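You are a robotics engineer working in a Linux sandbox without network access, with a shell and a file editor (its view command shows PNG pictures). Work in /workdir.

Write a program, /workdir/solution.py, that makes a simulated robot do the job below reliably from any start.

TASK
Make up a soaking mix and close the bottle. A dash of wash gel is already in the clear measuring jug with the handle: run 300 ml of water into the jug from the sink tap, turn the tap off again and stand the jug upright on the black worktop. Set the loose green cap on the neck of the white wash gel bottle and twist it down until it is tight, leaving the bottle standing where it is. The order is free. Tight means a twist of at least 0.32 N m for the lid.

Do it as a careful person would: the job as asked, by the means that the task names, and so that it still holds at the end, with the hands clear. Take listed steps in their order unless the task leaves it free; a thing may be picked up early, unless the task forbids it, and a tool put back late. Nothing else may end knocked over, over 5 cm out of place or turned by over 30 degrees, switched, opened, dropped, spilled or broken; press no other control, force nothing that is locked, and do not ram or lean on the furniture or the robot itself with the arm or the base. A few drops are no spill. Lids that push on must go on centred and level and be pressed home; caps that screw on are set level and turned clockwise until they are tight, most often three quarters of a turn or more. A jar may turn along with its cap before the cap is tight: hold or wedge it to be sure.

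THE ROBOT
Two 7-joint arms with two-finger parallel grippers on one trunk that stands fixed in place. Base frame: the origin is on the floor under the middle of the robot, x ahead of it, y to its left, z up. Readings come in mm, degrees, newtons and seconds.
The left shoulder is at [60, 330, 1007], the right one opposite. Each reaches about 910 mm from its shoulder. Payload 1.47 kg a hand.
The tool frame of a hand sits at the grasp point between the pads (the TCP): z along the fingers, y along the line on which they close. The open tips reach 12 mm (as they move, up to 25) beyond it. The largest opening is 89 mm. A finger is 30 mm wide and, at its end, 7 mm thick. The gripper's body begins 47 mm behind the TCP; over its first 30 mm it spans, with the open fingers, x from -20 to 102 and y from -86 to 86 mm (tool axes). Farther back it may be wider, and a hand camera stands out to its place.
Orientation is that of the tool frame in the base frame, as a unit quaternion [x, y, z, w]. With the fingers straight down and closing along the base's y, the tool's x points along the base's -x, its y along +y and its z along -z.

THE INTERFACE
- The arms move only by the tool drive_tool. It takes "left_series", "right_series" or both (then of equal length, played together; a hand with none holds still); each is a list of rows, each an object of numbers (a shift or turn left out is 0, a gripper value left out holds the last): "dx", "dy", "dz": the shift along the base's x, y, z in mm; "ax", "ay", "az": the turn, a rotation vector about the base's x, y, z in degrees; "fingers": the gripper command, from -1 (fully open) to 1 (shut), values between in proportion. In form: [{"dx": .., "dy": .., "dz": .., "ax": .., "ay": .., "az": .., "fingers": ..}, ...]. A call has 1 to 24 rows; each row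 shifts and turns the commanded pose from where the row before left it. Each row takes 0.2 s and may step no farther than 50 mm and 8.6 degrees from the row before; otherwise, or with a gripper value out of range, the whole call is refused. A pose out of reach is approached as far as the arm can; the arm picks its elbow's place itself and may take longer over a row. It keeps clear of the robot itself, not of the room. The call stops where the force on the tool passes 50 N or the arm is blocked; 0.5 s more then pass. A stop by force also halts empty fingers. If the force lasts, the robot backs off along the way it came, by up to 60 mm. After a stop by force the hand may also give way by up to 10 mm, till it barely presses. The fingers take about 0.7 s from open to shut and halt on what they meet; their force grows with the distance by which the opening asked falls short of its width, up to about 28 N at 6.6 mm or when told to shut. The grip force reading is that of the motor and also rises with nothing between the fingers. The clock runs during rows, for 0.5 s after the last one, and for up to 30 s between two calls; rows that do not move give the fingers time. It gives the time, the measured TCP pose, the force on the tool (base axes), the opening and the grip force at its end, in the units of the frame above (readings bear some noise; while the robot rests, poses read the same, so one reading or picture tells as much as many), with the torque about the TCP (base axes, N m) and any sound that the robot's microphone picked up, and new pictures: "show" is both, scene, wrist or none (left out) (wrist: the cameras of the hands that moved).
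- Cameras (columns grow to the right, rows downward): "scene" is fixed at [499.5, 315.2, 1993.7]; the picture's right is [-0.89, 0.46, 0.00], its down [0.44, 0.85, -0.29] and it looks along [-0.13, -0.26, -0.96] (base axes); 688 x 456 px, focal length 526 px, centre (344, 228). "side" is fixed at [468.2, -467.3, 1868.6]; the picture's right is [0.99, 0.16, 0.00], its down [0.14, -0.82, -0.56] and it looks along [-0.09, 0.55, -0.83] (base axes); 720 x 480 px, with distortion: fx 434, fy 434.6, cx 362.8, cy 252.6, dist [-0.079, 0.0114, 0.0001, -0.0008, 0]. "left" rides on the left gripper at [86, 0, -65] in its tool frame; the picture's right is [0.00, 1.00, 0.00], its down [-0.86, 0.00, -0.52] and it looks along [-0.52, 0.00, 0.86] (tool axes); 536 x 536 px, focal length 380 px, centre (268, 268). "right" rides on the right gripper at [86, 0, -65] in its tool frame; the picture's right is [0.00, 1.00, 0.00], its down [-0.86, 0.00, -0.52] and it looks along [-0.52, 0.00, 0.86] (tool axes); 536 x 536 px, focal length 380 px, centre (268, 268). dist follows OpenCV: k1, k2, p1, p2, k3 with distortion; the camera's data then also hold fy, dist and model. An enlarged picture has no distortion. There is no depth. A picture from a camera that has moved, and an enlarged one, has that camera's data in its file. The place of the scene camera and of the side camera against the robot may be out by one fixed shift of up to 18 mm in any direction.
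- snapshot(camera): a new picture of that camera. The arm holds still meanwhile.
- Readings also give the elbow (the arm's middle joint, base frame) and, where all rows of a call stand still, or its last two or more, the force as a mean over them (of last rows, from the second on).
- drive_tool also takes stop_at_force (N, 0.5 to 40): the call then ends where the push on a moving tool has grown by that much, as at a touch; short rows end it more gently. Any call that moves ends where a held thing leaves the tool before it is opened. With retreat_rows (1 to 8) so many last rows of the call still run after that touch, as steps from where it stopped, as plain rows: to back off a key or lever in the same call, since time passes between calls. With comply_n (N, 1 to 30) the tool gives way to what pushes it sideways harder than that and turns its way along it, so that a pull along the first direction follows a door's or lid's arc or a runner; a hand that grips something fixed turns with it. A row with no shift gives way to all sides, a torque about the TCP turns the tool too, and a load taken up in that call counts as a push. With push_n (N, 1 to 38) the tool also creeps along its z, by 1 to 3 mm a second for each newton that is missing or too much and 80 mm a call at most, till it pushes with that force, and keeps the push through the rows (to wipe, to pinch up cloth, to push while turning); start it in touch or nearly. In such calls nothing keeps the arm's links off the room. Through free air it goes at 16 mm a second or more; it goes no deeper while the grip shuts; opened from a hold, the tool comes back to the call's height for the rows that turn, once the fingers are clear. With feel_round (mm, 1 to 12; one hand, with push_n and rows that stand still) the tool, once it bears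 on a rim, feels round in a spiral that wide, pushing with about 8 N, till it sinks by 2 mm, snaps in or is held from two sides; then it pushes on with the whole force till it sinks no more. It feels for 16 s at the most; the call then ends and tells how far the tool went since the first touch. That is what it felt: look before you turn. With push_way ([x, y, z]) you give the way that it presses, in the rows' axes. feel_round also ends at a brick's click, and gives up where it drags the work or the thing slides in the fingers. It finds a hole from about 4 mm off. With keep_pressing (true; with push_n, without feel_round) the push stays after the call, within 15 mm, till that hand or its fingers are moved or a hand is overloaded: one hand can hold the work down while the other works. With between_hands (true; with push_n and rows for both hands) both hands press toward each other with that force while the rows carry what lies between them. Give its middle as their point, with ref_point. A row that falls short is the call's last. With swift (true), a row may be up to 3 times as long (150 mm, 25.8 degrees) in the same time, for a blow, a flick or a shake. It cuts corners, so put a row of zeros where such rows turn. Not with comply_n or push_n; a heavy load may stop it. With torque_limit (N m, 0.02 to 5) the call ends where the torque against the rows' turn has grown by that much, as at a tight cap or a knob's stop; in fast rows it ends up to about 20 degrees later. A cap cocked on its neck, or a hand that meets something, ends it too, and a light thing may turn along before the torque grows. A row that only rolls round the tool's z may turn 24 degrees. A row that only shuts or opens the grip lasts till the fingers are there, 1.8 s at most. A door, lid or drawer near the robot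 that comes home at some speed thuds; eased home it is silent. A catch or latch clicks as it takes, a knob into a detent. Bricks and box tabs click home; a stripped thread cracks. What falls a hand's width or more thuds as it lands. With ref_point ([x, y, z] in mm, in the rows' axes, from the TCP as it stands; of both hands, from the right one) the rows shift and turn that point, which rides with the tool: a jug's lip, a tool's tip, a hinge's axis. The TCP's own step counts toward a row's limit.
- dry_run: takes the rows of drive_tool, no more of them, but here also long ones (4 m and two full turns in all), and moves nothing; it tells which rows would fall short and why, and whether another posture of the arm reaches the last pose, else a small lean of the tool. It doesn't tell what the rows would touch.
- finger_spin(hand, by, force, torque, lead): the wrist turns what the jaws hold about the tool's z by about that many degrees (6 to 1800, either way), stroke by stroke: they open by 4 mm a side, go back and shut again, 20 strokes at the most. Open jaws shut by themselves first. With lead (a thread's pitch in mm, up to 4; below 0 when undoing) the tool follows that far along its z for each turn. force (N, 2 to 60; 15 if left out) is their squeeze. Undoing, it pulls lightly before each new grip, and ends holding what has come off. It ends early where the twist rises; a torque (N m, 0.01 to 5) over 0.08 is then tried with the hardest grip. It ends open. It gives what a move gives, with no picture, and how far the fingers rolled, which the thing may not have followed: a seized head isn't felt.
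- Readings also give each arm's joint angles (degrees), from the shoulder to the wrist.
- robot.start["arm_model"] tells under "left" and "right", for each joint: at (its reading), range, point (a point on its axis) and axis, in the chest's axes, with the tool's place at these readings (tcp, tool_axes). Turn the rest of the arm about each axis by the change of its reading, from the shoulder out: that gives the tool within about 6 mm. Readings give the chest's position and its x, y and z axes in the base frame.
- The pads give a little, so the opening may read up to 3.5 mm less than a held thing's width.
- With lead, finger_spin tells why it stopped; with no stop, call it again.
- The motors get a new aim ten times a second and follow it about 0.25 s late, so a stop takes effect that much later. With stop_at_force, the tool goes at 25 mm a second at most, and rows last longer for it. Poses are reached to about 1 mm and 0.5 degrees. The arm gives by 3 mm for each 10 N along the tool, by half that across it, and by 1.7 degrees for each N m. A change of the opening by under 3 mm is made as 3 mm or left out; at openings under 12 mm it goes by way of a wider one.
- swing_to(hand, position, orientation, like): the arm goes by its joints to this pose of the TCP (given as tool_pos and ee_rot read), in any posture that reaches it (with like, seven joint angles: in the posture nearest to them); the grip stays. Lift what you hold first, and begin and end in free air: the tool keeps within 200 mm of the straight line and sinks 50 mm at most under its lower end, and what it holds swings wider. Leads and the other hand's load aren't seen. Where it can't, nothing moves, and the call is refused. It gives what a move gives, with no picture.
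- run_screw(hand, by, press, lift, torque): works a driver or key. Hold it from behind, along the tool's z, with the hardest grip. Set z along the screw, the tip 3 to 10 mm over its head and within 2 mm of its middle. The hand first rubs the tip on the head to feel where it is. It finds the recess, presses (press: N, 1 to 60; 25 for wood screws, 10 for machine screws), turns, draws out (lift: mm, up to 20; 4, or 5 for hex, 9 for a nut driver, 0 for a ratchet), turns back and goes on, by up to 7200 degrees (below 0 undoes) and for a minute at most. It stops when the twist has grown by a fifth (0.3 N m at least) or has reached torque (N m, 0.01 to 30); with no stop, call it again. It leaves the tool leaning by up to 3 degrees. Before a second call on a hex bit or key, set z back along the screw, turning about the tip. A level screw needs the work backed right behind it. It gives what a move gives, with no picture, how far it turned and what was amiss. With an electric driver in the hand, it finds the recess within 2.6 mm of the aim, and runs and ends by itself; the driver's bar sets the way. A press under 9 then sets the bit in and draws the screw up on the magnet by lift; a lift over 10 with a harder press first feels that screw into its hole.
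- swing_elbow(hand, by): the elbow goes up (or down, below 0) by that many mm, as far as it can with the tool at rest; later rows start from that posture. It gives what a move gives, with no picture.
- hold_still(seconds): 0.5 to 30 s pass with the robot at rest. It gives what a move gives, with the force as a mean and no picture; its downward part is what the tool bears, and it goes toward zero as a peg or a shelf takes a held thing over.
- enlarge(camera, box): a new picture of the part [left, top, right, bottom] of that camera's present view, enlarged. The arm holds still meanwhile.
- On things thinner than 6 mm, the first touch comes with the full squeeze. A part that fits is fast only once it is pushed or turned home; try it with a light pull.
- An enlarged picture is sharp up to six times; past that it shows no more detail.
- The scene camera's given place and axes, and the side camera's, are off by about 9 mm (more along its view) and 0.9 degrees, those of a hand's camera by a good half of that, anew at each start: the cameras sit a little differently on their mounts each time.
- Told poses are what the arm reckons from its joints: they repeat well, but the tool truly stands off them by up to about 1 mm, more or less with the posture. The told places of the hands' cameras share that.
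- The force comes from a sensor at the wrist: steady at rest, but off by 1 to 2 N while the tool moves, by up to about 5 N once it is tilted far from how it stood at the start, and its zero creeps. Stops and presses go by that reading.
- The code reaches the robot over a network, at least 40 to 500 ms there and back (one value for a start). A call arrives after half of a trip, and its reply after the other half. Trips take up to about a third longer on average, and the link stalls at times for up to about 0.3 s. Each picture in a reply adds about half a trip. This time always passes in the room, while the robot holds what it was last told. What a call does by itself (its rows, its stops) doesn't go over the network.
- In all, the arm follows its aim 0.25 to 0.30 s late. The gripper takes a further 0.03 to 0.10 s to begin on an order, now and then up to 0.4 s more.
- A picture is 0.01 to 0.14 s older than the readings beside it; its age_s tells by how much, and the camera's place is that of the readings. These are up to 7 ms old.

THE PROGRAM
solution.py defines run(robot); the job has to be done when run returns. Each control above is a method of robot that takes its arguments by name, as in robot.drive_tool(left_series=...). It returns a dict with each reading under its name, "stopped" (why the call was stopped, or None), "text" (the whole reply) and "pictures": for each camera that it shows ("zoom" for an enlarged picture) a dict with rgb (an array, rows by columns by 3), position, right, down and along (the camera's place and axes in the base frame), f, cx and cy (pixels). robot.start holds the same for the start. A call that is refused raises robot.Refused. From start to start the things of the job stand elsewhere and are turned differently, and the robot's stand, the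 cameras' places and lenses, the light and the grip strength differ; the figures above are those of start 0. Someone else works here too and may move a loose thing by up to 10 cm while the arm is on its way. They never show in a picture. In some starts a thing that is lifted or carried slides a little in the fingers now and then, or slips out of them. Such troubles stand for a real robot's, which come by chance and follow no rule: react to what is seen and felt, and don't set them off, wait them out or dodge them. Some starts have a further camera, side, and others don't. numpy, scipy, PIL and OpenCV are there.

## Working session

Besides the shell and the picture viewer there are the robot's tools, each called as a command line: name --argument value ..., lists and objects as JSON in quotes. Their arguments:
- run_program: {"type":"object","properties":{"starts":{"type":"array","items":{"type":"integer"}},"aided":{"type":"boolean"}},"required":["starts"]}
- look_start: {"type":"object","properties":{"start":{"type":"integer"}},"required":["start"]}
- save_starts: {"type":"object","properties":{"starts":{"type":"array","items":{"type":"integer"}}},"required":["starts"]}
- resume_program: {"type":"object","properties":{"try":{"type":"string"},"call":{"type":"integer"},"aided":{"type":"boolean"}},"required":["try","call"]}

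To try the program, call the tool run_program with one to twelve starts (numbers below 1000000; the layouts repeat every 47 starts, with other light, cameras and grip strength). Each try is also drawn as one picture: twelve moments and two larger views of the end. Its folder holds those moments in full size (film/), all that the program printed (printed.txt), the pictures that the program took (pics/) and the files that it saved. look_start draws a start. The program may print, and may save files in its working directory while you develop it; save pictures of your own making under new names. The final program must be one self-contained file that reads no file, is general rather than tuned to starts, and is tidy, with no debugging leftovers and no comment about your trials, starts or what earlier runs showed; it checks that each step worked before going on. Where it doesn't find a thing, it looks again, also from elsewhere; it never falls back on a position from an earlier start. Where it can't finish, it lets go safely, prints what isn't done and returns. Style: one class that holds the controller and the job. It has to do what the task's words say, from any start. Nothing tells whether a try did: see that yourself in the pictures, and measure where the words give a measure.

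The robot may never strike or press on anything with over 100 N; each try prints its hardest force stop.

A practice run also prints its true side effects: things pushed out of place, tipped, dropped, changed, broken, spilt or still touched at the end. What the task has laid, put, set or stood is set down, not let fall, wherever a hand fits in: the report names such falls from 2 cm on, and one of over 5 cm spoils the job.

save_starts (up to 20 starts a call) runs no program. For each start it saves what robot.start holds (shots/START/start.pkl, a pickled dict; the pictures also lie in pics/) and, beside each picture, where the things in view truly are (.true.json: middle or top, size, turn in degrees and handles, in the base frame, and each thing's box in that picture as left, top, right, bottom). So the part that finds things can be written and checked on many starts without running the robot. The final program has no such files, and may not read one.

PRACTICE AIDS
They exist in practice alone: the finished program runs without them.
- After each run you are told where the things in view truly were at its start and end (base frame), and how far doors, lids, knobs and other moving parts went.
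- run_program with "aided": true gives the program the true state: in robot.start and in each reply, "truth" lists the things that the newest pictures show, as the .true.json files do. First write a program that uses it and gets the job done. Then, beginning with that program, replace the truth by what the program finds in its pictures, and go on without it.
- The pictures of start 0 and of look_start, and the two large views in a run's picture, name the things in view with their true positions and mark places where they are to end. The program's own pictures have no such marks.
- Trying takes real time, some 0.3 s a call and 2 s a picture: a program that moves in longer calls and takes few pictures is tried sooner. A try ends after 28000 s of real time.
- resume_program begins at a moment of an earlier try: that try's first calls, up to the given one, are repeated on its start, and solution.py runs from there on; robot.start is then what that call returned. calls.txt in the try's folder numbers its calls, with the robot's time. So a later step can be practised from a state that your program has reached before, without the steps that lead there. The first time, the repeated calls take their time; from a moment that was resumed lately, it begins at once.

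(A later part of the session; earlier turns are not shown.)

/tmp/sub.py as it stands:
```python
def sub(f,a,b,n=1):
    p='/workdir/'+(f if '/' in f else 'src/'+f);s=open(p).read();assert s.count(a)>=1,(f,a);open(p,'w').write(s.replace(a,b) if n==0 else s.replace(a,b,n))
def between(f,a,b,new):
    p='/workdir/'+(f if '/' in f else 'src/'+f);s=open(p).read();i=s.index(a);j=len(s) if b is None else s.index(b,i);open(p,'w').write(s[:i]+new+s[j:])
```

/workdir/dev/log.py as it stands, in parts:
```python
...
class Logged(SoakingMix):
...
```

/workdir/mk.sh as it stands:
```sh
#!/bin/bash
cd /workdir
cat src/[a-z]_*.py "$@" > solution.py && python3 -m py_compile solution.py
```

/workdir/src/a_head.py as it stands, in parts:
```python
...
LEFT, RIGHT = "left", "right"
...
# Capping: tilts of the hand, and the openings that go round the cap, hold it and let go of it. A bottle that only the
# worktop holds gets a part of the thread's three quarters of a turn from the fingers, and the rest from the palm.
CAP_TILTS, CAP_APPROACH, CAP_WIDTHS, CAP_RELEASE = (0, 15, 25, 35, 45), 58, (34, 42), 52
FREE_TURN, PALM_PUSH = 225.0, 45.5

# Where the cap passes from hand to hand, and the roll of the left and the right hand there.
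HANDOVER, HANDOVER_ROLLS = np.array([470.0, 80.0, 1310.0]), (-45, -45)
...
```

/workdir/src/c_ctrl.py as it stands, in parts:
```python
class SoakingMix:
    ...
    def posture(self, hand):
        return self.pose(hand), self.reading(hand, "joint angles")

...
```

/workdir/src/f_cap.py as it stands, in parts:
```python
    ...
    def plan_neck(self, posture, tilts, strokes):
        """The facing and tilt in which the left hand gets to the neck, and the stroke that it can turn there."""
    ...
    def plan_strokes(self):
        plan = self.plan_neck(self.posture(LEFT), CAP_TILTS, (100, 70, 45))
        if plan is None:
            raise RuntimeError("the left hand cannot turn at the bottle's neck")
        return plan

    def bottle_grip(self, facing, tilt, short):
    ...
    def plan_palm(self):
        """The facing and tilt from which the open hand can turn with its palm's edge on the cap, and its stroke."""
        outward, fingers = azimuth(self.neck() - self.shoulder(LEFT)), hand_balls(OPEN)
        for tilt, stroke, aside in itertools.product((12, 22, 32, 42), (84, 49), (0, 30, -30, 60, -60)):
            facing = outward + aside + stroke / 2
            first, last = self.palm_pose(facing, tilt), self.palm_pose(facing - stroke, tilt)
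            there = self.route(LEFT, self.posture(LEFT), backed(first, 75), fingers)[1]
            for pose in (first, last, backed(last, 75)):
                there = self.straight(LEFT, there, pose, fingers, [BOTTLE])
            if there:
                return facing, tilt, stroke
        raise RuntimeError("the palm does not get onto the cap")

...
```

```bash
cd /workdir; python3 - <<'E'
import sys;sys.path.insert(0,'/tmp')
from sub import sub,between
sub('f_cap.py','''        plan = self.plan_neck(self.posture(LEFT), CAP_TILTS, (100, 70, 45))
        if plan is None:
            raise RuntimeError("the left hand cannot turn at the bottle's neck")
        return plan
''','''        for strokes in ((100, 70, 45), (22,)):
            plan = self.plan_neck(self.posture(LEFT), CAP_TILTS, strokes)
            if plan:
                return plan
        raise RuntimeError("the left hand cannot turn at the bottle's neck")
''')
sub('f_cap.py','''        for tilt, stroke, aside in itertools.product((12, 22, 32, 42), (84, 49), (0, 30, -30, 60, -60)):
''','''        for (tilt, stroke), aside in itertools.product(PALM_STROKES, (0, 30, -30, 60, -60)):
''')
sub('a_head.py','''gets a part of the thread's three quarters of a turn from the fingers, and the rest from the palm.
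''','''gets a part of the thread's three quarters of a turn from the fingers, and the rest from the palm, with
# the first tilt and stroke that the arm has room for.
''')
sub('a_head.py','''FREE_TURN, PALM_PUSH = 225.0, 45.5
''','''FREE_TURN, PALM_PUSH = 225.0, 45.5
PALM_STROKES = [*itertools.product((12, 22, 32, 42), (84, 49)), (42, 28), (52, 28)]
''')
E
sed -n 24,32p src/a_head.py; cat dev/cap_only.py; cat dev/palm_check.py; JX=-400,-50 BX=-60,77 timeout 570 python3 dev/fake.py 300 360 | cut -c1-300
```

```text
# over the rim and hold it.
FILLING_TILT, JUG_TILTS, JUG_APPROACH, JUG_WIDTHS = 40, (40, 50, 60), 33, (3, 18)

# Capping: tilts of the hand, and the openings that go round the cap, hold it and let go of it. A bottle that only the
# worktop holds gets a part of the thread's three quarters of a turn from the fingers, and the rest from the palm, with
# the first tilt and stroke that the arm has room for.
CAP_TILTS, CAP_APPROACH, CAP_WIDTHS, CAP_RELEASE = (0, 15, 25, 35, 45), 58, (34, 42), 52
FREE_TURN, PALM_PUSH = 225.0, 45.5
PALM_STROKES = [*itertools.product((12, 22, 32, 42), (84, 49)), (42, 28), (52, 28)]
def run(robot):
    j=Logged(robot);_lg.append(j)
    j.attempt(j.find_sink);print(j.attempt(j.close_bottle));j.attempt(j.clear_hands,2);print('twist',j.tightness)


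def run(robot):
    j=Logged(robot);_lg.append(j)
    j.find_sink();j.park(RIGHT)
    j.may_hold_bottle=False
    j.close_bottle()
    def tr(tag):
        r=robot.snapshot(camera='left');t={x['name']:x for x in r['truth']}
        print(tag,[(k[:6],v.get('centre'),v.get('yaw')) for k,v in t.items() if 'lid' in k or 'bottle' in k])
    print('palm twist',j.tightness);tr('after palm')
    j.may_hold_bottle=True
    j.set_fingers(LEFT,CAP_RELEASE)
    facing,tilt,stroke=j.plan_strokes();j.travel(LEFT,j.over_neck(facing,tilt));j.confirm(BOTTLE)
    if not j.hold_bottle(): return
    facing,tilt,stroke=j.plan_strokes();j.travel(LEFT,j.over_neck(facing,tilt));j.confirm(BOTTLE)
    grip=j.cap_grip(j.neck(CAP_OVERLAP+1),facing,tilt)
    j.move(LEFT,shifted(grip,40*UP));j.reach_for(LEFT,grip,CAP);j.rest();z=j.wrench()[1]
    j.grip_cap(facing,tilt);j.rest();tr('gripped %.3f'%(j.wrench()[1]-z))
    for _ in range(14):
        j.swivel(LEFT,j.neck(),-UP*1.5,4.0);j.rest();w=j.wrench()[1]-z
        tr('step %.1f tw %.3f'%(azimuth(j.pose(LEFT)[1][:,0]),w))
        if w>0.62: break
    j.withdraw(LEFT);j.withdraw(RIGHT)
[('jug t40', 60), ('cap t35', 24), ('cap t25', 14), ('cap t45', 13), ('held', 12), ('turn t35 s45', 11), ('turn t45 s45', 10), ('palm t32 s49', 7), ('turn t45 s70', 7), ('turn t25 s45', 7), ('palm t52 s28', 6), ('turn t35 s70', 5), ('palm t22 s84', 5), ('palm t42 s49', 4), ('palm t32 s84', 4), ('tur
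dist [ 798.9  974.  1267.2 1580. ] cpu [10.85 17.49 37.9 ]
303 {'tap': [790, -276], 'cap': [570, 300], 'jug': [536, 157, -81], 'bot': [842, 39], 'cup': [684, 242]} ['jug t40'] ['close_bottle: no grip on the cap takes it to the bottle', 'Not done: the cap'] 896 5.3
306 {'tap': [840, -276], 'cap': [620, 300], 'jug': [545, -5, 129], 'bot': [913, 384], 'cup': [914, 29]} ['jug t40'] ['close_bottle: no grip on the cap takes it to the bottle', 'Not done: the cap'] 822 6.4
312 {'tap': [740, -226], 'cap': [520, 350], 'jug': [451, 80, -23], 'bot': [801, 256], 'cup': [703, 197]} ['jug t40', 'cap t35', 'turn t35 s45', 'turn t45 s45'] ['close_bottle: the palm does not get onto the cap', 'Not done: the cap'] 1102 17.4
315 {'tap': [790, -176], 'cap': [570, 400], 'jug': [698, 138, 86], 'bot': [866, 418], 'cup': [568, 319]} ['jug t40'] ['close_bottle: no grip on the cap takes it to the bottle', 'Not done: the cap'] 950 5.0
319 {'tap': [840, -276], 'cap': [620, 300], 'jug': [660, -2, -125], 'bot': [833, 10], 'cup': [697, 236]} ['jug t40'] ['close_bottle: no grip on the cap takes it to the bottle', 'Not done: the cap'] 872 6.2
324 {'tap': [790, -276], 'cap': [570, 300], 'jug': [629, 131, -23], 'bot': [789, -9], 'cup': [743, 194]} ['jug t40', 'cap t45'] ["close_bottle: the left hand cannot turn at the bottle's neck", 'Not done: the cap'] 939 23.8
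327 {'tap': [790, -226], 'cap': [570, 350], 'jug': [469, 152, -129], 'bot': [836, 83], 'cup': [820, 248]} ['jug t40'] ['close_bottle: no grip on the cap takes it to the bottle', 'Not done: the cap'] 930 6.1
330 {'tap': [790, -176], 'cap': [570, 400], 'jug': [713, 261, -81], 'bot': [847, 185], 'cup': [598, 164]} ['jug t40', 'cap t45'] ['close_bottle: no grip on the cap takes it to the bottle', "close_bottle: the left hand cannot turn at the bottle's neck", 'Not done: the cap'] 1515 13.8
333 {'tap': [740, -176], 'cap': [520, 400], 'jug': [631, 195, 110], 'bot': [813, 377], 'cup': [750, 275]} ['jug t40', 'cap t35', 'turn t45 s70'] ['close_bottle: the palm does not get onto the cap', 'Not done: the cap'] 974 14.6
335 {'tap': [740, -276], 'cap': [520, 300], 'jug': [503, 18, -44], 'bot': [810, 135], 'cup': [597, 132]} ['jug t40', 'cap t45', 'turn t45 s45'] ['close_bottle: the palm does not get onto the cap', 'Not done: the cap'] 799 28.7
337 {'tap': [740, -276], 'cap': [520, 300], 'jug': [369, 0, -124], 'bot': [811, 7], 'cup': [582, 74]} ['jug t40'] ['close_bottle: no grip on the cap takes it to the bottle', 'Not done: the cap'] 798 4.7
340 {'tap': [740, -176], 'cap': [520, 400], 'jug': [537, 249, 60], 'bot': [813, 359], 'cup': [775, 136]} ['jug t40', 'cap t35', 'turn t45 s70', 'turn t45 s45'] ['close_bottle: the palm does not get onto the cap', 'Not done: the cap'] 985 14.0
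349 {'tap': [840, -226], 'cap': [620, 350], 'jug': [478, 135, 177], 'bot': [896, 400], 'cup': [792, 276]} ['jug t40'] ['close_bottle: no grip on the cap takes it to the bottle', 'Not done: the cap'] 981 6.2
351 {'tap': [790, -226], 'cap': [570, 350], 'jug': [566, 43, 18], 'bot': [809, 43], 'cup': [598, 272]} ['jug t40', 'cap t45'] ["close_bottle: the left hand cannot turn at the bottle's neck", 'Not done: the cap'] 795 37.9
354 {'tap': [840, -226], 'cap': [620, 350], 'jug': [634, 22, 155], 'bot': [903, 61], 'cup': [647, 150]} ['jug t40'] ['close_bottle: no grip on the cap takes it to the bottle', 'Not done: the cap'] 869 5.3
355 {'tap': [790, -276], 'cap': [570, 300], 'jug': [694, 145, -76], 'bot': [825, 71], 'cup': [653, 279]} ['jug t40', 'cap t45'] ["close_bottle: the left hand cannot turn at the bottle's neck", 'Not done: the cap'] 932 24.3
358 {'tap': [840, -226], 'cap': [620, 350], 'jug': [753, 40, 150], 'bot': [839, 311], 'cup': [747, 250]} ['jug t40', 'cap t45', 'turn t45 s22', 'turn t45 s45', 'palm t52 s28 R1009'] ['close_bottle: the palm does not get onto the cap'] 999 26.9
```

```bash
cd /workdir; cat > dev/force_short.py <<'E'

PALM_STROKES=[(52,28)]
def _ps(s): return s.plan_neck(s.posture(LEFT),(45,35),(22,))
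Logged.plan_strokes=_ps
E
./mk.sh dev/log.py dev/force_short.py dev/palm_check.py
```

```text
(no output)
```

run_program --starts '[38,39,22]' --aided true

```text
start 38: the program ran to its end; ended at 359 s after 240 calls; force stops 0; side effects: none; picture: runs/041_start38/film.png
truly, at the start (base frame, mm): measuring jug middle [517.0, 41.0, 985.0], turned -149.0 degrees; wash gel bottle middle [786.0, 433.0, 1019.0], turned -66.0 degrees; lid middle [570.0, 350.0, 928.0], turned -90.0 degrees
truly, at the end (base frame, mm): measuring jug middle [517.0, 41.0, 985.0], turned -149.0 degrees; wash gel bottle middle [788.0, 424.0, 1019.0], turned -105.0 degrees; lid middle [788.0, 424.0, 1114.0], turned -19.0 degrees; dosing cup middle [904.0, 200.0, 955.0], turned -90.0 degrees; sink tap middle [774.0, -283.0, 997.0], turned to -0.0 degrees (shut 0.0, open 50.0); wrapped flannel pack middle [800.0, 342.0, 1618.0], turned 0.0 degrees
truly, parts that move: sink tap turns from 0 (shut) to 50 (open) degrees: -0 at the start, -0 to -0 on the way, -0 at the end; tumble dryer programme dial turns from -144 (shut) to 144 (open) degrees: 0 at the start, 0 to 0 on the way, 0 at the end
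palm twist 0.3252996454509047
after palm [('wash g', [788.0, 424.0, 1019.0], -105.0), ('lid', [788.0, 424.0, 1114.0], -19.0)]

start 39: the program ran to its end; ended at 330 s after 189 calls; force stops 0; side effects: none; picture: runs/041_start39/film.png
truly, at the start (base frame, mm): measuring jug middle [473.0, 27.0, 985.0], turned 3.0 degrees; wash gel bottle middle [723.0, 250.0, 1019.0], turned -37.0 degrees; lid middle [570.0, 350.0, 928.0], turned -90.0 degrees
truly, at the end (base frame, mm): measuring jug middle [473.0, 27.0, 985.0], turned 3.0 degrees; wash gel bottle middle [729.0, 241.0, 1019.0], turned -85.0 degrees; lid middle [729.0, 241.0, 1114.0], turned -46.0 degrees; dosing cup middle [750.0, 130.0, 955.0], turned -90.0 degrees; sink tap middle [774.0, -283.0, 997.0], turned to -0.0 degrees (shut 0.0, open 50.0); navy iron plug middle [750.0, 210.0, 1606.0], turned -20.0 degrees
truly, parts that move: sink tap turns from 0 (shut) to 50 (open) degrees: -0 at the start, -0 to -0 on the way, -0 at the end; tumble dryer programme dial turns from -144 (shut) to 144 (open) degrees: 0 at the start, 0 to 0 on the way, 0 at the end
palm twist 0.3650146097202858
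after palm [('wash g', [729.0, 241.0, 1019.0], -85.0), ('lid', [729.0, 241.0, 1114.0], -46.0)]

start 22: the program ran to its end; ended at 250 s after 185 calls; force stops 0; side effects: none; picture: runs/041_start22/film.png
truly, at the start (base frame, mm): measuring jug middle [504.0, 61.0, 985.0], turned 126.0 degrees; black worktop top [630.0, 600.0, 920.0], turned -90.0 degrees; wash gel bottle middle [744.0, 357.0, 1019.0], turned 138.0 degrees; lid middle [570.0, 300.0, 928.0], turned -90.0 degrees; tumble dryer power key middle [354.0, 123.0, 808.0], slid to -0.0 (shut 0.0, open 3.0)
truly, at the end (base frame, mm): measuring jug middle [504.0, 61.0, 985.0], turned 126.0 degrees; black worktop top [630.0, 600.0, 920.0], turned -90.0 degrees; wash gel bottle middle [746.0, 352.0, 1019.0], turned 97.0 degrees; lid middle [746.0, 352.0, 1114.0], turned -25.0 degrees; dosing cup middle [865.0, 150.0, 955.0], turned -90.0 degrees; sink tap middle [774.0, -333.0, 997.0], turned to -0.0 degrees (shut 0.0, open 50.0); navy iron cord middle [779.0, 4.0, 1609.0]
truly, parts that move: tumble dryer power key slides from 0 (shut) to 3 (open) mm: -0 at the start, -0 to -0 on the way, -0 at the end; sink tap turns from 0 (shut) to 50 (open) degrees: -0 at the start, -0 to -0 on the way, -0 at the end
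palm twist 0.42603462360513955
after palm [('wash g', [746.0, 352.0, 1019.0], 97.0), ('lid', [746.0, 352.0, 1114.0], -25.0)]
```

```bash
cd /workdir; for s in 39 22; do echo == $s; sed -n '/>> tighten_pressed/,$p' runs/041_start$s/log.txt | grep -E "PIC|<<|wrench|STOP" | sed -E "s/\('measuring ju[^)]*\),? ?//; s/\('sink tap[^)]*\),? ?//" | cut -c1-170 | head -120; done
```

```text
== 39
 127.5 l n=5 {'torque_limit': 0.09}  [710.0, 246.6, 1138.1] F [-0.6, 0.4, -0.5] T [-0.21, -0.11, -0.09] g 37.4 27.9 q [22, 5, -14, 104, -14, 27, 20]  STOP stopped in row 
 161.5 l n=5 {'torque_limit': 0.09}  [711.3, 252.4, 1137.6] F [-0.8, 0.3, -0.8] T [-0.07, -0.15, -0.03] g 37.4 28.1 q [11, 5, -5, 104, 18, 25, -22]  STOP stopped in row 5
<< run_cap_down False cpu 0.4 water 0.0
<< plan_palm (6.87919039857163, 52, 28) cpu 0.0 water 0.0
   PIC 11 [('wash gel bot', [729.0, 249.0, 1019.0], -53.0, 0), ('lid', [729.0, 249.0, 1114.0], 35.0, 0), ]
   wrench -0.052 [-0.54  0.68 -1.14]
   wrench -0.040 [0.5 1.1 3.9]
   wrench -0.006 [ 1.6  1.3 14.9]
   wrench 0.024 [ 1.7  1.3 26.3]
   wrench 0.028 [ 3.3  2.6 33.4]
   wrench -0.013 [ 1.4  2.8 33.3]
   wrench -0.023 [-2.9  2.9 33. ]
   wrench -0.035 [-0.8  2.8 32.3]
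   wrench 0.018 [-2.6  2.  33. ]
   wrench -0.013 [-4.1  0.8 34.4]
   wrench -0.012 [-1.5  1.  33.9]
   wrench 0.030 [-1.3  0.5 35.6]
   wrench -0.003 [-0.7   0.22 -1.41]
<< palm_stroke 0.0 cpu 0.1 water 0.0
<< plan_palm (6.958674301685005, 52, 28) cpu 0.0 water 0.0
   PIC 12 [('wash gel bot', [729.0, 249.0, 1019.0], -53.0, 0), ('lid', [729.0, 249.0, 1114.0], 7.0, 0), ]
   wrench -0.018 [-0.48  0.29 -1.26]
   wrench -0.018 [-0.6  1.2  4.3]
   wrench -0.002 [ 0.3  2.9 17. ]
   wrench 0.014 [ 1.5  3.4 29.3]
   wrench 0.028 [ 0.6  4.2 37. ]
   wrench 0.005 [ 1.3  3.6 37.5]
   wrench 0.002 [-1.4  3.  37.4]
   wrench 0.020 [ 0.   3.1 38.1]
   wrench 0.140 [ 1.8  1.4 39.1]
   wrench 0.205 [ 1.5 -0.5 38.6]
   wrench 0.182 [ 1.7 -1.1 39.6]
   wrench -0.024 [-0.49  0.61 -1.3 ]
<< palm_stroke 0.0 cpu 0.1 water 0.0
<< plan_palm (6.979815193087957, 52, 28) cpu 0.0 water 0.0
   PIC 13 [('wash gel bot', [729.0, 247.0, 1019.0], -62.0, 0), ('lid', [729.0, 247.0, 1114.0], -20.0, 0), ]
   wrench -0.034 [-0.31  0.46 -0.93]
   wrench -0.040 [-0.3  0.8  5.2]
   wrench -0.022 [ 1.4  2.  18.8]
   wrench 0.005 [-1.8  4.1 32. ]
   wrench 0.053 [ 0.5  3.9 39.5]
   wrench 0.030 [ 1.4  3.1 39.7]
   wrench 0.030 [-1.2  2.6 39.7]
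   wrench 0.091 [ 4.7  0.1 41.3]
   wrench 0.052 [ 3.4  0.  40.8]
   wrench 0.021 [-0.6  0.7 40.7]
   wrench 0.346 [-0.3  0.6 40. ]
   wrench 0.300 [ 0.7 -1.1 41.2]
   wrench 0.263 [-2.6 -2.  41. ]
   wrench 0.018 [-0.68  0.02 -1.54]
<< palm_stroke 0.3650146097202858 cpu 0.1 water 0.0
<< tighten_pressed 0.3650146097202858 cpu 1.0 water 0.0
   PIC 14 [('wash gel bot', [729.0, 241.0, 1019.0], -85.0, 0), ('lid', [729.0, 241.0, 1114.0], -46.0, 0), ]
<< close_bottle None cpu 3.0 water 0.0
   PIC 15 [('wash gel bot', [729.0, 241.0, 1019.0], -85.0, 0), ('lid', [729.0, 241.0, 1114.0], -46.0, 0), ]
<< hold_bottle False cpu 4.8 water 0.0
== 22
<< run_cap_down False cpu 0.3 water 0.0
<< plan_palm (16.266775004483133, 52, 28) cpu 0.0 water 0.0
   PIC 11 [('wash gel bot', [745.0, 358.0, 1019.0], 119.0, 0), ('lid', [745.0, 358.0, 1114.0], 56.0, 0), ]
   wrench 0.076 [ 1.63 -0.52 -2.29]
   wrench 0.076 [ 1.9 -0.4  3.3]
   wrench 0.090 [ 3.6  0.6 14.2]
   wrench 0.113 [ 4.8  1.  24.9]
   wrench 0.106 [ 4.4  0.7 30.5]
   wrench 0.122 [ 0.9  0.3 30.7]
   wrench 0.033 [ 0.8  0.4 29.2]
   wrench 0.021 [ 2.6 -0.1 30.1]
   wrench 0.032 [ 3.  -0.2 31.2]
   wrench 0.008 [ 2.1 -1.1 32.2]
   wrench -0.015 [ 1.79 -0.09 -2.  ]
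<< palm_stroke 0.0 cpu 0.1 water 0.0
<< plan_palm (16.331922240616805, 52, 28) cpu 0.0 water 0.0
   PIC 12 [('wash gel bot', [745.0, 358.0, 1019.0], 119.0, 0), ('lid', [745.0, 358.0, 1114.0], 29.0, 0), ]
   wrench 0.061 [ 1.72 -0.46 -2.18]
   wrench 0.090 [ 2.6 -0.1  4. ]
   wrench 0.106 [ 4.1  1.3 15.6]
   wrench 0.140 [ 3.4  1.8 26.8]
   wrench 0.128 [ 4.5  3.1 33.3]
   wrench 0.126 [ 2.5  2.1 33.6]
   wrench -0.009 [-0.2  2.5 33.8]
   wrench -0.019 [ 3.6  1.6 33.7]
   wrench 0.010 [-1.   0.8 33.3]
   wrench 0.149 [ 1.   0.1 35.7]
   wrench 0.269 [ 1.7 -0.8 35.9]
   wrench -0.043 [ 1.98  0.06 -1.53]
<< palm_stroke 0.0 cpu 0.1 water 0.0
<< plan_palm (16.31287973485478, 52, 28) cpu 0.0 water 0.0
   PIC 13 [('wash gel bot', [746.0, 357.0, 1019.0], 118.0, 0), ('lid', [746.0, 357.0, 1114.0], 2.0, 0), ]
   wrench 0.058 [ 1.53 -0.59 -2.16]
   wrench 0.064 [ 1.9 -0.2  3.5]
   wrench 0.191 [ 3.4  0.6 16.3]
   wrench 0.110 [ 3.9  3.  28.3]
   wrench 0.134 [ 3.5  3.6 35. ]
   wrench 0.124 [ 1.4  2.8 35.3]
   wrench 0.120 [ 1.4  2.7 35.3]
   wrench 0.096 [ 1.8  1.9 35.1]
   wrench 0.167 [ 6.1  0.6 35.7]
   wrench 0.152 [ 2.4 -0.1 36.3]
   wrench 0.347 [ 2.4 -0.1 35.8]
   wrench 0.229 [ 3.8 -2.3 36.1]
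   wrench 0.232 [ 1.3 -3.6 36.5]
   wrench -0.008 [ 1.53 -0.08 -1.69]
<< palm_stroke 0.42603462360513955 cpu 0.1 water 0.0
<< tighten_pressed 0.42603462360513955 cpu 0.8 water 0.0
   PIC 14 [('wash gel bot', [746.0, 352.0, 1019.0], 97.0, 0), ('lid', [746.0, 352.0, 1114.0], -25.0, 0), ]
<< close_bottle None cpu 2.8 water 0.0
   PIC 15 [('wash gel bot', [746.0, 352.0, 1019.0], 97.0, 0), ('lid', [746.0, 352.0, 1114.0], -25.0, 0), ]
<< hold_bottle False cpu 0.1 water 0.0
```

```bash
cd /workdir; ./mk.sh; awk 'length>120' solution.py; grep -c "Logged\|truth" solution.py; mkdir -p old/v6; cp src/*.py old/v6/; md5sum solution.py; ls runs | sed 's/.*start//' | sort -nu | tr '\n' ' '; diff <(cat old/v5/[a-z]_*.py) solution.py | grep '^>' | head -120
```

```text
0
eb700803652b52e57f6f2d7958ed0a72  solution.py
0 1 2 3 4 5 6 7 8 9 10 11 12 13 14 15 16 17 18 20 21 22 23 24 25 26 27 28 29 30 32 33 34 35 36 37 38 39 40 41 42 43 47 48 49 50 52 53 54 55 57 59 60 62 63 64 66 69 89 94 95 96 97 98 99 100 101 102 103 104 105 106 107 108 109 110 111 112 113 116 141 142 143 144 147 152 153 159 163 206 210 211 212 213 214 215 216 > CARRY_HEIGHT, EASY_REACH = 32.0, 740.0
> 
> # The grip on the jug's rim: the hand's tilt under the spout and its tilts to fetch the jug, and the openings that go
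> # over the rim and hold it.
> FILLING_TILT, JUG_TILTS, JUG_APPROACH, JUG_WIDTHS = 40, (40, 50, 60), 33, (3, 18)
> # worktop holds gets a part of the thread's three quarters of a turn from the fingers, and the rest from the palm, with
> # the first tilt and stroke that the arm has room for.
> PALM_STROKES = [*itertools.product((12, 22, 32, 42), (84, 49)), (42, 28), (52, 28)]
>                  [((360, 0, 1420), (370, -30, 920), -20), ((600, 70, 1380), (840, -10, 920), -20),
>                   ((620, 290, 1380), (850, 290, 920), 0), ((590, 500, 1380), (790, 560, 920), 20),
>                   ((510, 580, 1400), (580, 650, 920), 20), ((360, 520, 1420), (380, 560, 920), 10),
>                   ((350, 260, 1420), (360, 260, 920), 0)]]
> # The share of a thing's outline that makes a sighting sure. Nothing else looks like the jug, so less will do for that.
> SURE_SHARE, JUG_SHARE = 0.6, 0.42
> 
> WORKTOP_FRONT, BACK_WALL, SIDE_WALL, SHELF_FRONT, SHELF_BOTTOM = -460.0, 142.0, -394.0, -131.0, 1560.0
>         """The views from these viewpoints, or from where the hand is if it does not get to one. The first round of a
>         hand also calibrates its camera."""
>             with contextlib.suppress(RuntimeError):
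>                 self.travel(hand, looking(*viewpoint), DETOURS[1:] + DETOURS[:1])
>                 if share > (JUG_SHARE if name == JUG else SURE_SHARE):
>             if all(best[name][0] > SURE_SHARE for name in standing):
>         places = {name: best[name][1] for name in standing if best[name][0]}
>         for name in standing.intersection(needed) - set(places):
>         """A free place for the held thing and the pose that has it there. The jug keeps off the ways to the bottle, and
>         what is to be taken up again stays within easy reach."""
>         reach = np.inf if name == JUG and self.water_is_done() else EASY_REACH
>             way, away = (np.linalg.norm((spot - start)[:2]) for start in (self.pose(hand)[0], self.shoulder(LEFT)))
>             stands.append((way / 10 - min(room, 170) + 3 * max(away - reach, 0), tuple(spot)))
>     def rim_grip(self, side, facing, tilt, rise=0.0):
>         """The pose that pinches the jug's rim at the azimuth `side`, square to its sloping wall, or one on the way up
>         from there. A flatter hand takes less of the rim, and rises backward."""
>         flat = tilt - FILLING_TILT
>         rim = placed((0, 0, JUG_TOP - 10 + flat / 3), self.places[JUG]) + heading(side) * (JUG_RADIUS - 3 - flat / 7)
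>         return (rim + heading(facing) * (flat / 7 - 2 - rise * flat / 32) + UP * rise,
>                 turn(heading(side + 90) * np.degrees(JUG_SLOPE)) @ leaning(facing, tilt))
> 
>     def rim_grips(self, tilt):
>         """The side and facing of each free grip on the jug, the best first, and the posture that has it lifted."""
>         fingers, grips = hand_balls(JUG_APPROACH), []
>         to_spout = azimuth(self.at_sink(SPOUT) - self.shoulder(LEFT))
>         for aside, way in itertools.product(range(-180, 180, 12), (-90, 90)):
>             side, facing = to_spout + aside + way, to_spout + aside
>             grip = self.rim_grip(side, facing, tilt)
>             room = self.clearance(LEFT, self.body(LEFT, grip, None, fingers), [JUG])
>             if room > 10 and np.linalg.norm(self.within_reach(LEFT, grip)[0] - grip[0]) < 20:
>                 grips.append((abs(aside) / 10 + (way > 0) * 8 - min(room, 30), side, facing))
>         for _, side, facing in sorted(grips):
>             there = self.route(LEFT, self.posture(LEFT), self.rim_grip(side, facing, tilt, 65), fingers)[1]
>             for rise in (0, CARRY_HEIGHT):
>                 there = self.straight(LEFT, there, self.rim_grip(side, facing, tilt, rise), fingers, [JUG])
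>             if there:
>                 yield side, facing, there
>         """Side and facing of a grip on the jug and the turn with which it can be held under the spout, or None."""
>         place, to_spout = self.places[JUG], azimuth(self.at_sink(SPOUT) - self.shoulder(LEFT))
>         for side, facing, lifted in self.rim_grips(FILLING_TILT):
>             grip = self.rim_grip(side, facing, FILLING_TILT)
>                     return side, facing, twist
>         return None
> 
>     def take_jug(self, side, facing, tilt):
>         self.set_fingers(LEFT, JUG_APPROACH)
>         self.travel(LEFT, self.rim_grip(side, facing, tilt, 65))
>         self.confirm(JUG)
>         grip, lifted = (self.rim_grip(side, facing, tilt, rise) for rise in (0, CARRY_HEIGHT))
>         self.take_up(JUG, grip, *JUG_WIDTHS)
>         self.move(LEFT, shifted(self.pose(LEFT), lifted[0] - grip[0]))
>         self.check_jug_held()
> 
>     def check_jug_held(self):
>         if self.jug_slide() > 7:
>             raise RuntimeError("the jug has moved in the fingers")
> 
>     def fetch_jug(self):
>         """Stands the jug where it is easier to take; if need be with a flatter hand, which reaches farther."""
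>         for tilt in JUG_TILTS:
>             for side, facing, _ in self.rim_grips(tilt):
>                 self.take_jug(side, facing, tilt)
>                 self.set_down()
>                 self.survey(JUG)
>                 return
>         raise RuntimeError("the left hand finds no grip on the jug")
>         plan = self.plan_jug()
>         if plan is None:
>             self.fetch_jug()
>             plan = self.plan_jug()
>         if plan is None:
>             raise RuntimeError("no grip on the jug takes it to the spout")
>         self.take_jug(*plan[:2], FILLING_TILT)
>         before, under = self.under_spout(*self.held[1:], *plan)
>         for strokes in ((100, 70, 45), (22,)):
>             plan = self.plan_neck(self.posture(LEFT), CAP_TILTS, strokes)
>             if plan:
>                 return plan
>         raise RuntimeError("the left hand cannot turn at the bottle's neck")
>         for (tilt, stroke), aside in itertools.product(PALM_STROKES, (0, 30, -30, 60, -60)):
```

run_program --starts '[44,45,46,78,418,981,1307,2024,3141,5555,7020,9001]'

```text
start 44: the program ran to its end; ended at 339 s after 176 calls; force stops 0; side effects: none; picture: runs/042_start44/film.png
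truly, at the start (base frame, mm): measuring jug middle [524.0, 94.0, 985.0], turned 33.0 degrees; black worktop top [630.0, 650.0, 920.0], turned -90.0 degrees; wash gel bottle middle [431.0, 236.0, 1019.0], turned 96.0 degrees; lid middle [570.0, 350.0, 928.0], turned -90.0 degrees; tumble dryer power key middle [354.0, 174.0, 808.0], slid to -0.0 (shut 0.0, open 3.0)
truly, at the end (base frame, mm): measuring jug middle [550.0, 153.0, 985.0], turned 61.0 degrees; black worktop top [630.0, 650.0, 920.0], turned -90.0 degrees; wash gel bottle middle [430.0, 236.0, 1019.0], turned 96.0 degrees; lid middle [430.0, 236.0, 1114.0], turned -8.0 degrees; sink tap middle [774.0, -283.0, 997.0], turned to -0.0 degrees (shut 0.0, open 50.0)
truly, parts that move: tumble dryer power key slides from 0 (shut) to 3 (open) mm: -0 at the start, -0 to -0 on the way, -0 at the end; sink tap turns from 0 (shut) to 50 (open) degrees: -0 at the start, -0 to 0.2 on the way, -0 at the end
Water in the jug: 298 ml. Twist on the cap: 0.45 N m.

start 45: the program ran to its end; ended at 296 s after 170 calls; force stops 0; side effects: none; picture: runs/042_start45/film.png
truly, at the start (base frame, mm): measuring jug middle [548.0, 104.0, 985.0], turned 40.0 degrees; black worktop top [630.0, 650.0, 920.0], turned -90.0 degrees; wash gel bottle middle [503.0, 270.0, 1019.0], turned -171.0 degrees; lid middle [570.0, 350.0, 928.0], turned -90.0 degrees
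truly, at the end (base frame, mm): measuring jug middle [741.0, 314.0, 985.0], turned 86.0 degrees; black worktop top [630.0, 650.0, 920.0], turned -90.0 degrees; wash gel bottle middle [503.0, 268.0, 1019.0], turned -171.0 degrees; lid middle [503.0, 268.0, 1114.0], turned -92.0 degrees; sink tap middle [774.0, -283.0, 997.0], turned to -0.0 degrees (shut 0.0, open 50.0)
truly, parts that move: sink tap turns from 0 (shut) to 50 (open) degrees: -0 at the start, -0 to -0 on the way, -0 at the end
Water in the jug: 297 ml. Twist on the cap: 0.49 N m.

start 46: the program ran to its end; ended at 433 s after 262 calls; force stops 0; side effects: none; picture: runs/042_start46/film.png
truly, at the start (base frame, mm): measuring jug middle [639.0, 40.0, 985.0], turned -107.0 degrees; black worktop top [630.0, 650.0, 920.0], turned -90.0 degrees; wash gel bottle middle [422.0, 81.0, 1019.0], turned -109.0 degrees
truly, at the end (base frame, mm): measuring jug middle [795.0, 291.0, 985.0], turned 0.0 degrees; black worktop top [630.0, 650.0, 920.0], turned -90.0 degrees; wash gel bottle middle [419.0, 83.0, 1019.0], turned -109.0 degrees; lid middle [419.0, 83.0, 1114.0], turned -28.0 degrees; sink tap middle [774.0, -283.0, 997.0], turned to -0.0 degrees (shut 0.0, open 50.0)
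truly, parts that move: sink tap turns from 0 (shut) to 50 (open) degrees: -0 at the start, -0 to -0 on the way, -0 at the end
close_bottle: the right hand did not get to the bottle
close_bottle: the right hand did not get to the bottle
close_bottle: the right hand did not get to the bottle
close_bottle: the right hand did not get to the bottle
Water in the jug: 301 ml. Twist on the cap: 0.49 N m.

start 78: the simulator could not run this start; take another

start 418: the program ran to its end; ended at 354 s after 212 calls; force stops 0; side effects: none; picture: runs/042_start418/film.png
truly, at the start (base frame, mm): measuring jug middle [853.0, 34.0, 985.0], turned 146.0 degrees; black worktop top [630.0, 650.0, 920.0], turned -90.0 degrees; wash gel bottle middle [481.0, 178.0, 1019.0], turned -54.0 degrees; lid middle [570.0, 350.0, 928.0], turned -90.0 degrees
truly, at the end (base frame, mm): measuring jug middle [638.0, 137.0, 985.0], turned 164.0 degrees; black worktop top [630.0, 650.0, 920.0], turned -90.0 degrees; wash gel bottle middle [479.0, 179.0, 1019.0], turned -56.0 degrees; lid middle [479.0, 179.0, 1114.0], turned -8.0 degrees; sink tap middle [774.0, -283.0, 997.0], turned to -0.0 degrees (shut 0.0, open 50.0)
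truly, parts that move: sink tap turns from 0 (shut) to 50 (open) degrees: -0 at the start, -0 to -0 on the way, -0 at the end
Water in the jug: 302 ml. Twist on the cap: 0.33 N m.

start 981: the program ran to its end; ended at 309 s after 186 calls; force stops 0; side effects: none; picture: runs/042_start981/film.png
truly, at the start (base frame, mm): measuring jug middle [733.0, 72.0, 985.0], turned -90.0 degrees; wash gel bottle middle [486.0, 198.0, 1019.0], turned -55.0 degrees; lid middle [570.0, 400.0, 928.0], turned -90.0 degrees; tumble dryer power key middle [354.0, 223.0, 808.0], slid to -0.0 (shut 0.0, open 3.0)
truly, at the end (base frame, mm): measuring jug middle [712.0, 176.0, 985.0], turned -18.0 degrees; wash gel bottle middle [486.0, 196.0, 1019.0], turned -54.0 degrees; lid middle [486.0, 196.0, 1114.0], turned -16.0 degrees; sink tap middle [774.0, -233.0, 997.0], turned to 0.0 degrees (shut 0.0, open 50.0)
truly, parts that move: tumble dryer power key slides from 0 (shut) to 3 (open) mm: -0 at the start, -0 to -0 on the way, -0 at the end; sink tap turns from 0 (shut) to 50 (open) degrees: -0 at the start, -0 to -0 on the way, 0 at the end
Water in the jug: 301 ml. Twist on the cap: 0.47 N m.

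start 1307: the program ran to its end; ended at 660 s after 444 calls; force stops 0; side effects: detergent bottle/cap is still touched; picture: runs/042_start1307/film.png
truly, at the start (base frame, mm): measuring jug middle [517.0, 41.0, 985.0], turned -149.0 degrees; wash gel bottle middle [786.0, 433.0, 1019.0], turned -66.0 degrees; lid middle [570.0, 350.0, 928.0], turned -90.0 degrees
truly, at the end (base frame, mm): measuring jug middle [732.0, 115.0, 985.0], turned -117.0 degrees; wash gel bottle middle [786.0, 433.0, 1019.0], turned -66.0 degrees; sink tap middle [774.0, -283.0, 997.0], turned to -0.0 degrees (shut 0.0, open 50.0)
truly, parts that move: sink tap turns from 0 (shut) to 50 (open) degrees: -0 at the start, -0 to 0.3 on the way, -0 at the end; tumble dryer start key slides from 0 (shut) to 3 (open) mm: -0 at the start, -0 to -0 on the way, -0 at the end; tumble dryer buzzer key slides from 0 (shut) to 3 (open) mm: -0 at the start, -0 to -0 on the way, -0 at the end
close_bottle: the cap has slipped from the fingers
close_bottle: the cap has slipped from the fingers
close_bottle: the cap is not to be seen
close_bottle: the cap is not to be seen
close_bottle: the cap is not to be seen
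close_bottle: the cap is not to be seen
close_bottle: the cap is not to be seen
close_bottle: the cap is not to be seen
Water in the jug: 303 ml. Twist on the cap: 0.00 N m.
Not done: the cap

start 2024: the program ran to its end; ended at 288 s after 163 calls; force stops 0; side effects: none; picture: runs/042_start2024/film.png
truly, at the start (base frame, mm): measuring jug middle [508.0, 117.0, 985.0], turned 59.0 degrees; wash gel bottle middle [625.0, 461.0, 1019.0], turned 72.0 degrees; lid middle [520.0, 400.0, 928.0], turned -90.0 degrees
truly, at the end (base frame, mm): measuring jug middle [645.0, 203.0, 985.0], turned 94.0 degrees; wash gel bottle middle [627.0, 463.0, 1019.0], turned 58.0 degrees; lid middle [627.0, 463.0, 1114.0], turned 18.0 degrees; sink tap middle [724.0, -233.0, 997.0], turned to -0.0 degrees (shut 0.0, open 50.0); laundry soap bar middle [755.0, -335.0, 969.0], turned -95.0 degrees; soap dish middle [755.0, -325.0, 935.0], turned -98.0 degrees
truly, parts that move: sink tap turns from 0 (shut) to 50 (open) degrees: -0 at the start, -0 to 0.4 on the way, -0 at the end
Water in the jug: 299 ml. Twist on the cap: 0.35 N m.

start 3141: the program ran to its end; ended at 310 s after 187 calls; force stops 0; side effects: none; picture: runs/042_start3141/film.png
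truly, at the start (base frame, mm): measuring jug middle [473.0, 27.0, 985.0], turned 3.0 degrees; wash gel bottle middle [723.0, 250.0, 1019.0], turned -37.0 degrees
truly, at the end (base frame, mm): measuring jug middle [458.0, 223.0, 985.0], turned 36.0 degrees; wash gel bottle middle [722.0, 251.0, 1019.0], turned -38.0 degrees; sink tap middle [774.0, -283.0, 997.0], turned to -0.0 degrees (shut 0.0, open 50.0); lid middle [722.0, 251.0, 1114.0], turned 44.0 degrees
truly, parts that move: sink tap turns from 0 (shut) to 50 (open) degrees: -0 at the start, -0 to 1.4 on the way, -0 at the end; tumble dryer power key slides from 0 (shut) to 3 (open) mm: -0 at the start, -0 to -0 on the way, -0 at the end; tumble dryer start key slides from 0 (shut) to 3 (open) mm: -0 at the start, -0 to -0 on the way, -0 at the end
Water in the jug: 300 ml. Twist on the cap: 0.47 N m.

start 5555: the program ran to its end; ended at 275 s after 166 calls; force stops 0; side effects: none; picture: runs/042_start5555/film.png
truly, at the start (base frame, mm): measuring jug middle [595.0, 75.0, 985.0], turned -20.0 degrees; wash gel bottle middle [445.0, 351.0, 1019.0], turned -108.0 degrees; sink tap middle [774.0, -233.0, 997.0], turned to -0.0 degrees (shut 0.0, open 50.0)
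truly, at the end (base frame, mm): measuring jug middle [552.0, 189.0, 985.0], turned 12.0 degrees; wash gel bottle middle [445.0, 352.0, 1019.0], turned -109.0 degrees; lid middle [445.0, 352.0, 1114.0], turned -4.0 degrees; sink tap middle [774.0, -233.0, 997.0], turned to -0.0 degrees (shut 0.0, open 50.0)
truly, parts that move: sink tap turns from 0 (shut) to 50 (open) degrees: -0 at the start, -0 to 0.5 on the way, -0 at the end
Water in the jug: 301 ml. Twist on the cap: 0.58 N m.

start 7020: the program ran to its end; ended at 280 s after 174 calls; force stops 0; side effects: none; picture: runs/042_start7020/film.png
truly, at the start (base frame, mm): measuring jug middle [441.0, -11.0, 985.0], turned -11.0 degrees; black worktop top [630.0, 600.0, 920.0], turned -90.0 degrees; wash gel bottle middle [461.0, 306.0, 1019.0], turned 161.0 degrees; lid middle [570.0, 300.0, 928.0], turned -90.0 degrees
truly, at the end (base frame, mm): measuring jug middle [550.0, 89.0, 985.0], turned 16.0 degrees; black worktop top [630.0, 600.0, 920.0], turned -90.0 degrees; wash gel bottle middle [461.0, 308.0, 1019.0], turned 161.0 degrees; lid middle [461.0, 308.0, 1114.0], turned 38.0 degrees; sink tap middle [774.0, -333.0, 997.0], turned to -0.0 degrees (shut 0.0, open 50.0); navy iron cord middle [779.0, 4.0, 1609.0]
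truly, parts that move: sink tap turns from 0 (shut) to 50 (open) degrees: -0 at the start, -0 to -0 on the way, -0 at the end; tumble dryer programme dial turns from -144 (shut) to 144 (open) degrees: 0 at the start, 0 to 0 on the way, 0 at the end
Water in the jug: 300 ml. Twist on the cap: 0.51 N m.

start 9001: the program ran to its end; ended at 298 s after 175 calls; force stops 0; side effects: none; picture: runs/042_start9001/film.png
truly, at the start (base frame, mm): measuring jug middle [632.0, 37.0, 985.0], turned -88.0 degrees; black worktop top [630.0, 650.0, 920.0], turned -90.0 degrees; wash gel bottle middle [475.0, 187.0, 1019.0], turned -36.0 degrees
truly, at the end (base frame, mm): measuring jug middle [794.0, 339.0, 985.0], turned 11.0 degrees; black worktop top [630.0, 650.0, 920.0], turned -90.0 degrees; wash gel bottle middle [474.0, 184.0, 1019.0], turned -36.0 degrees; lid middle [474.0, 184.0, 1114.0], turned -13.0 degrees; sink tap middle [774.0, -283.0, 997.0], turned to -0.0 degrees (shut 0.0, open 50.0)
truly, parts that move: sink tap turns from 0 (shut) to 50 (open) degrees: -0 at the start, -0 to -0 on the way, -0 at the end
Water in the jug: 301 ml. Twist on the cap: 0.50 N m.
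```

View /workdir/runs/042_start1307/film.png

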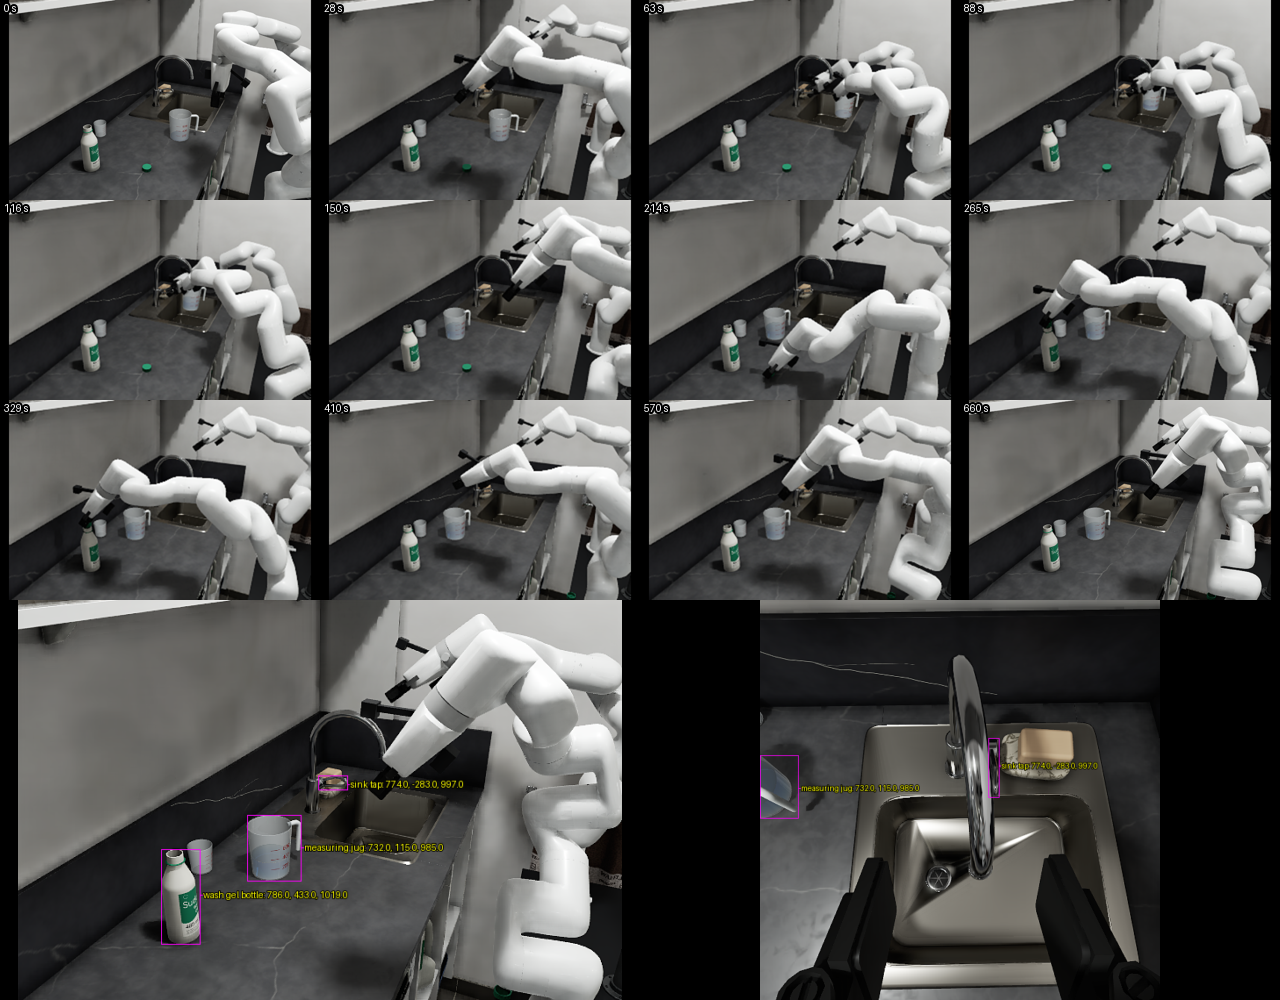

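```bash
cd /workdir; sed -n 70,190p runs/042_start1307/calls.txt | cut -c1-160 | paste - - - | column -t -s$'\t'; ls runs/042_start1307/pics | grep png | tr '\n' ' '
```

```text
000_left.png 000_right.png 000_scene.png 000_side.png 003_right.png 008_right.png 012_right.png 015_left.png 020_left.png 024_left.png 028_left.png 031_left.png 042_left.png 048_left.png 052_left.png 056_left.png 064_left.png 070_left.png 076_left.png 081_left.png 087_left.png 096_left.png 102_left.png 105_left.png 109_left.png 112_left.png 117_left.png 126_left.png 130_left.png 133_left.png 137_left.png 141_left.png 150_left.png 210_left.png 280_left.png 283_left.png 286_left.png 289_left.png 292_left.png 295_left.png 299_left.png 302_left.png 305_left.png 308_left.png 311_left.png 315_left.png 319_left.png 322_left.png 325_left.png 328_left.png 331_left.png 334_left.png 338_left.png 341_left.png 344_left.png 347_left.png 351_left.png 354_left.png 358_left.png 361_left.png 364_left.png 367_left.png 370_left.png 373_left.png 376_left.png 380_left.png 383_left.png 387_left.png 390_left.png 393_left.png 396_left.png 399_left.png 403_left.png 406_left.png 409_left.png 412_left.png 415_left.png 418_left.png 422_left.png 426_left.png 429_left.png 432_left.png 435_left.png 438_left.png 441_left.png 444_left.png 447_left.png 451_left.png 454_left.png 458_left.png 461_left.png 464_left.png 467_left.png 470_left.png 473_left.png 477_left.png 480_left.png 483_left.png 486_left.png 489_left.png bash: column: command not found
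```

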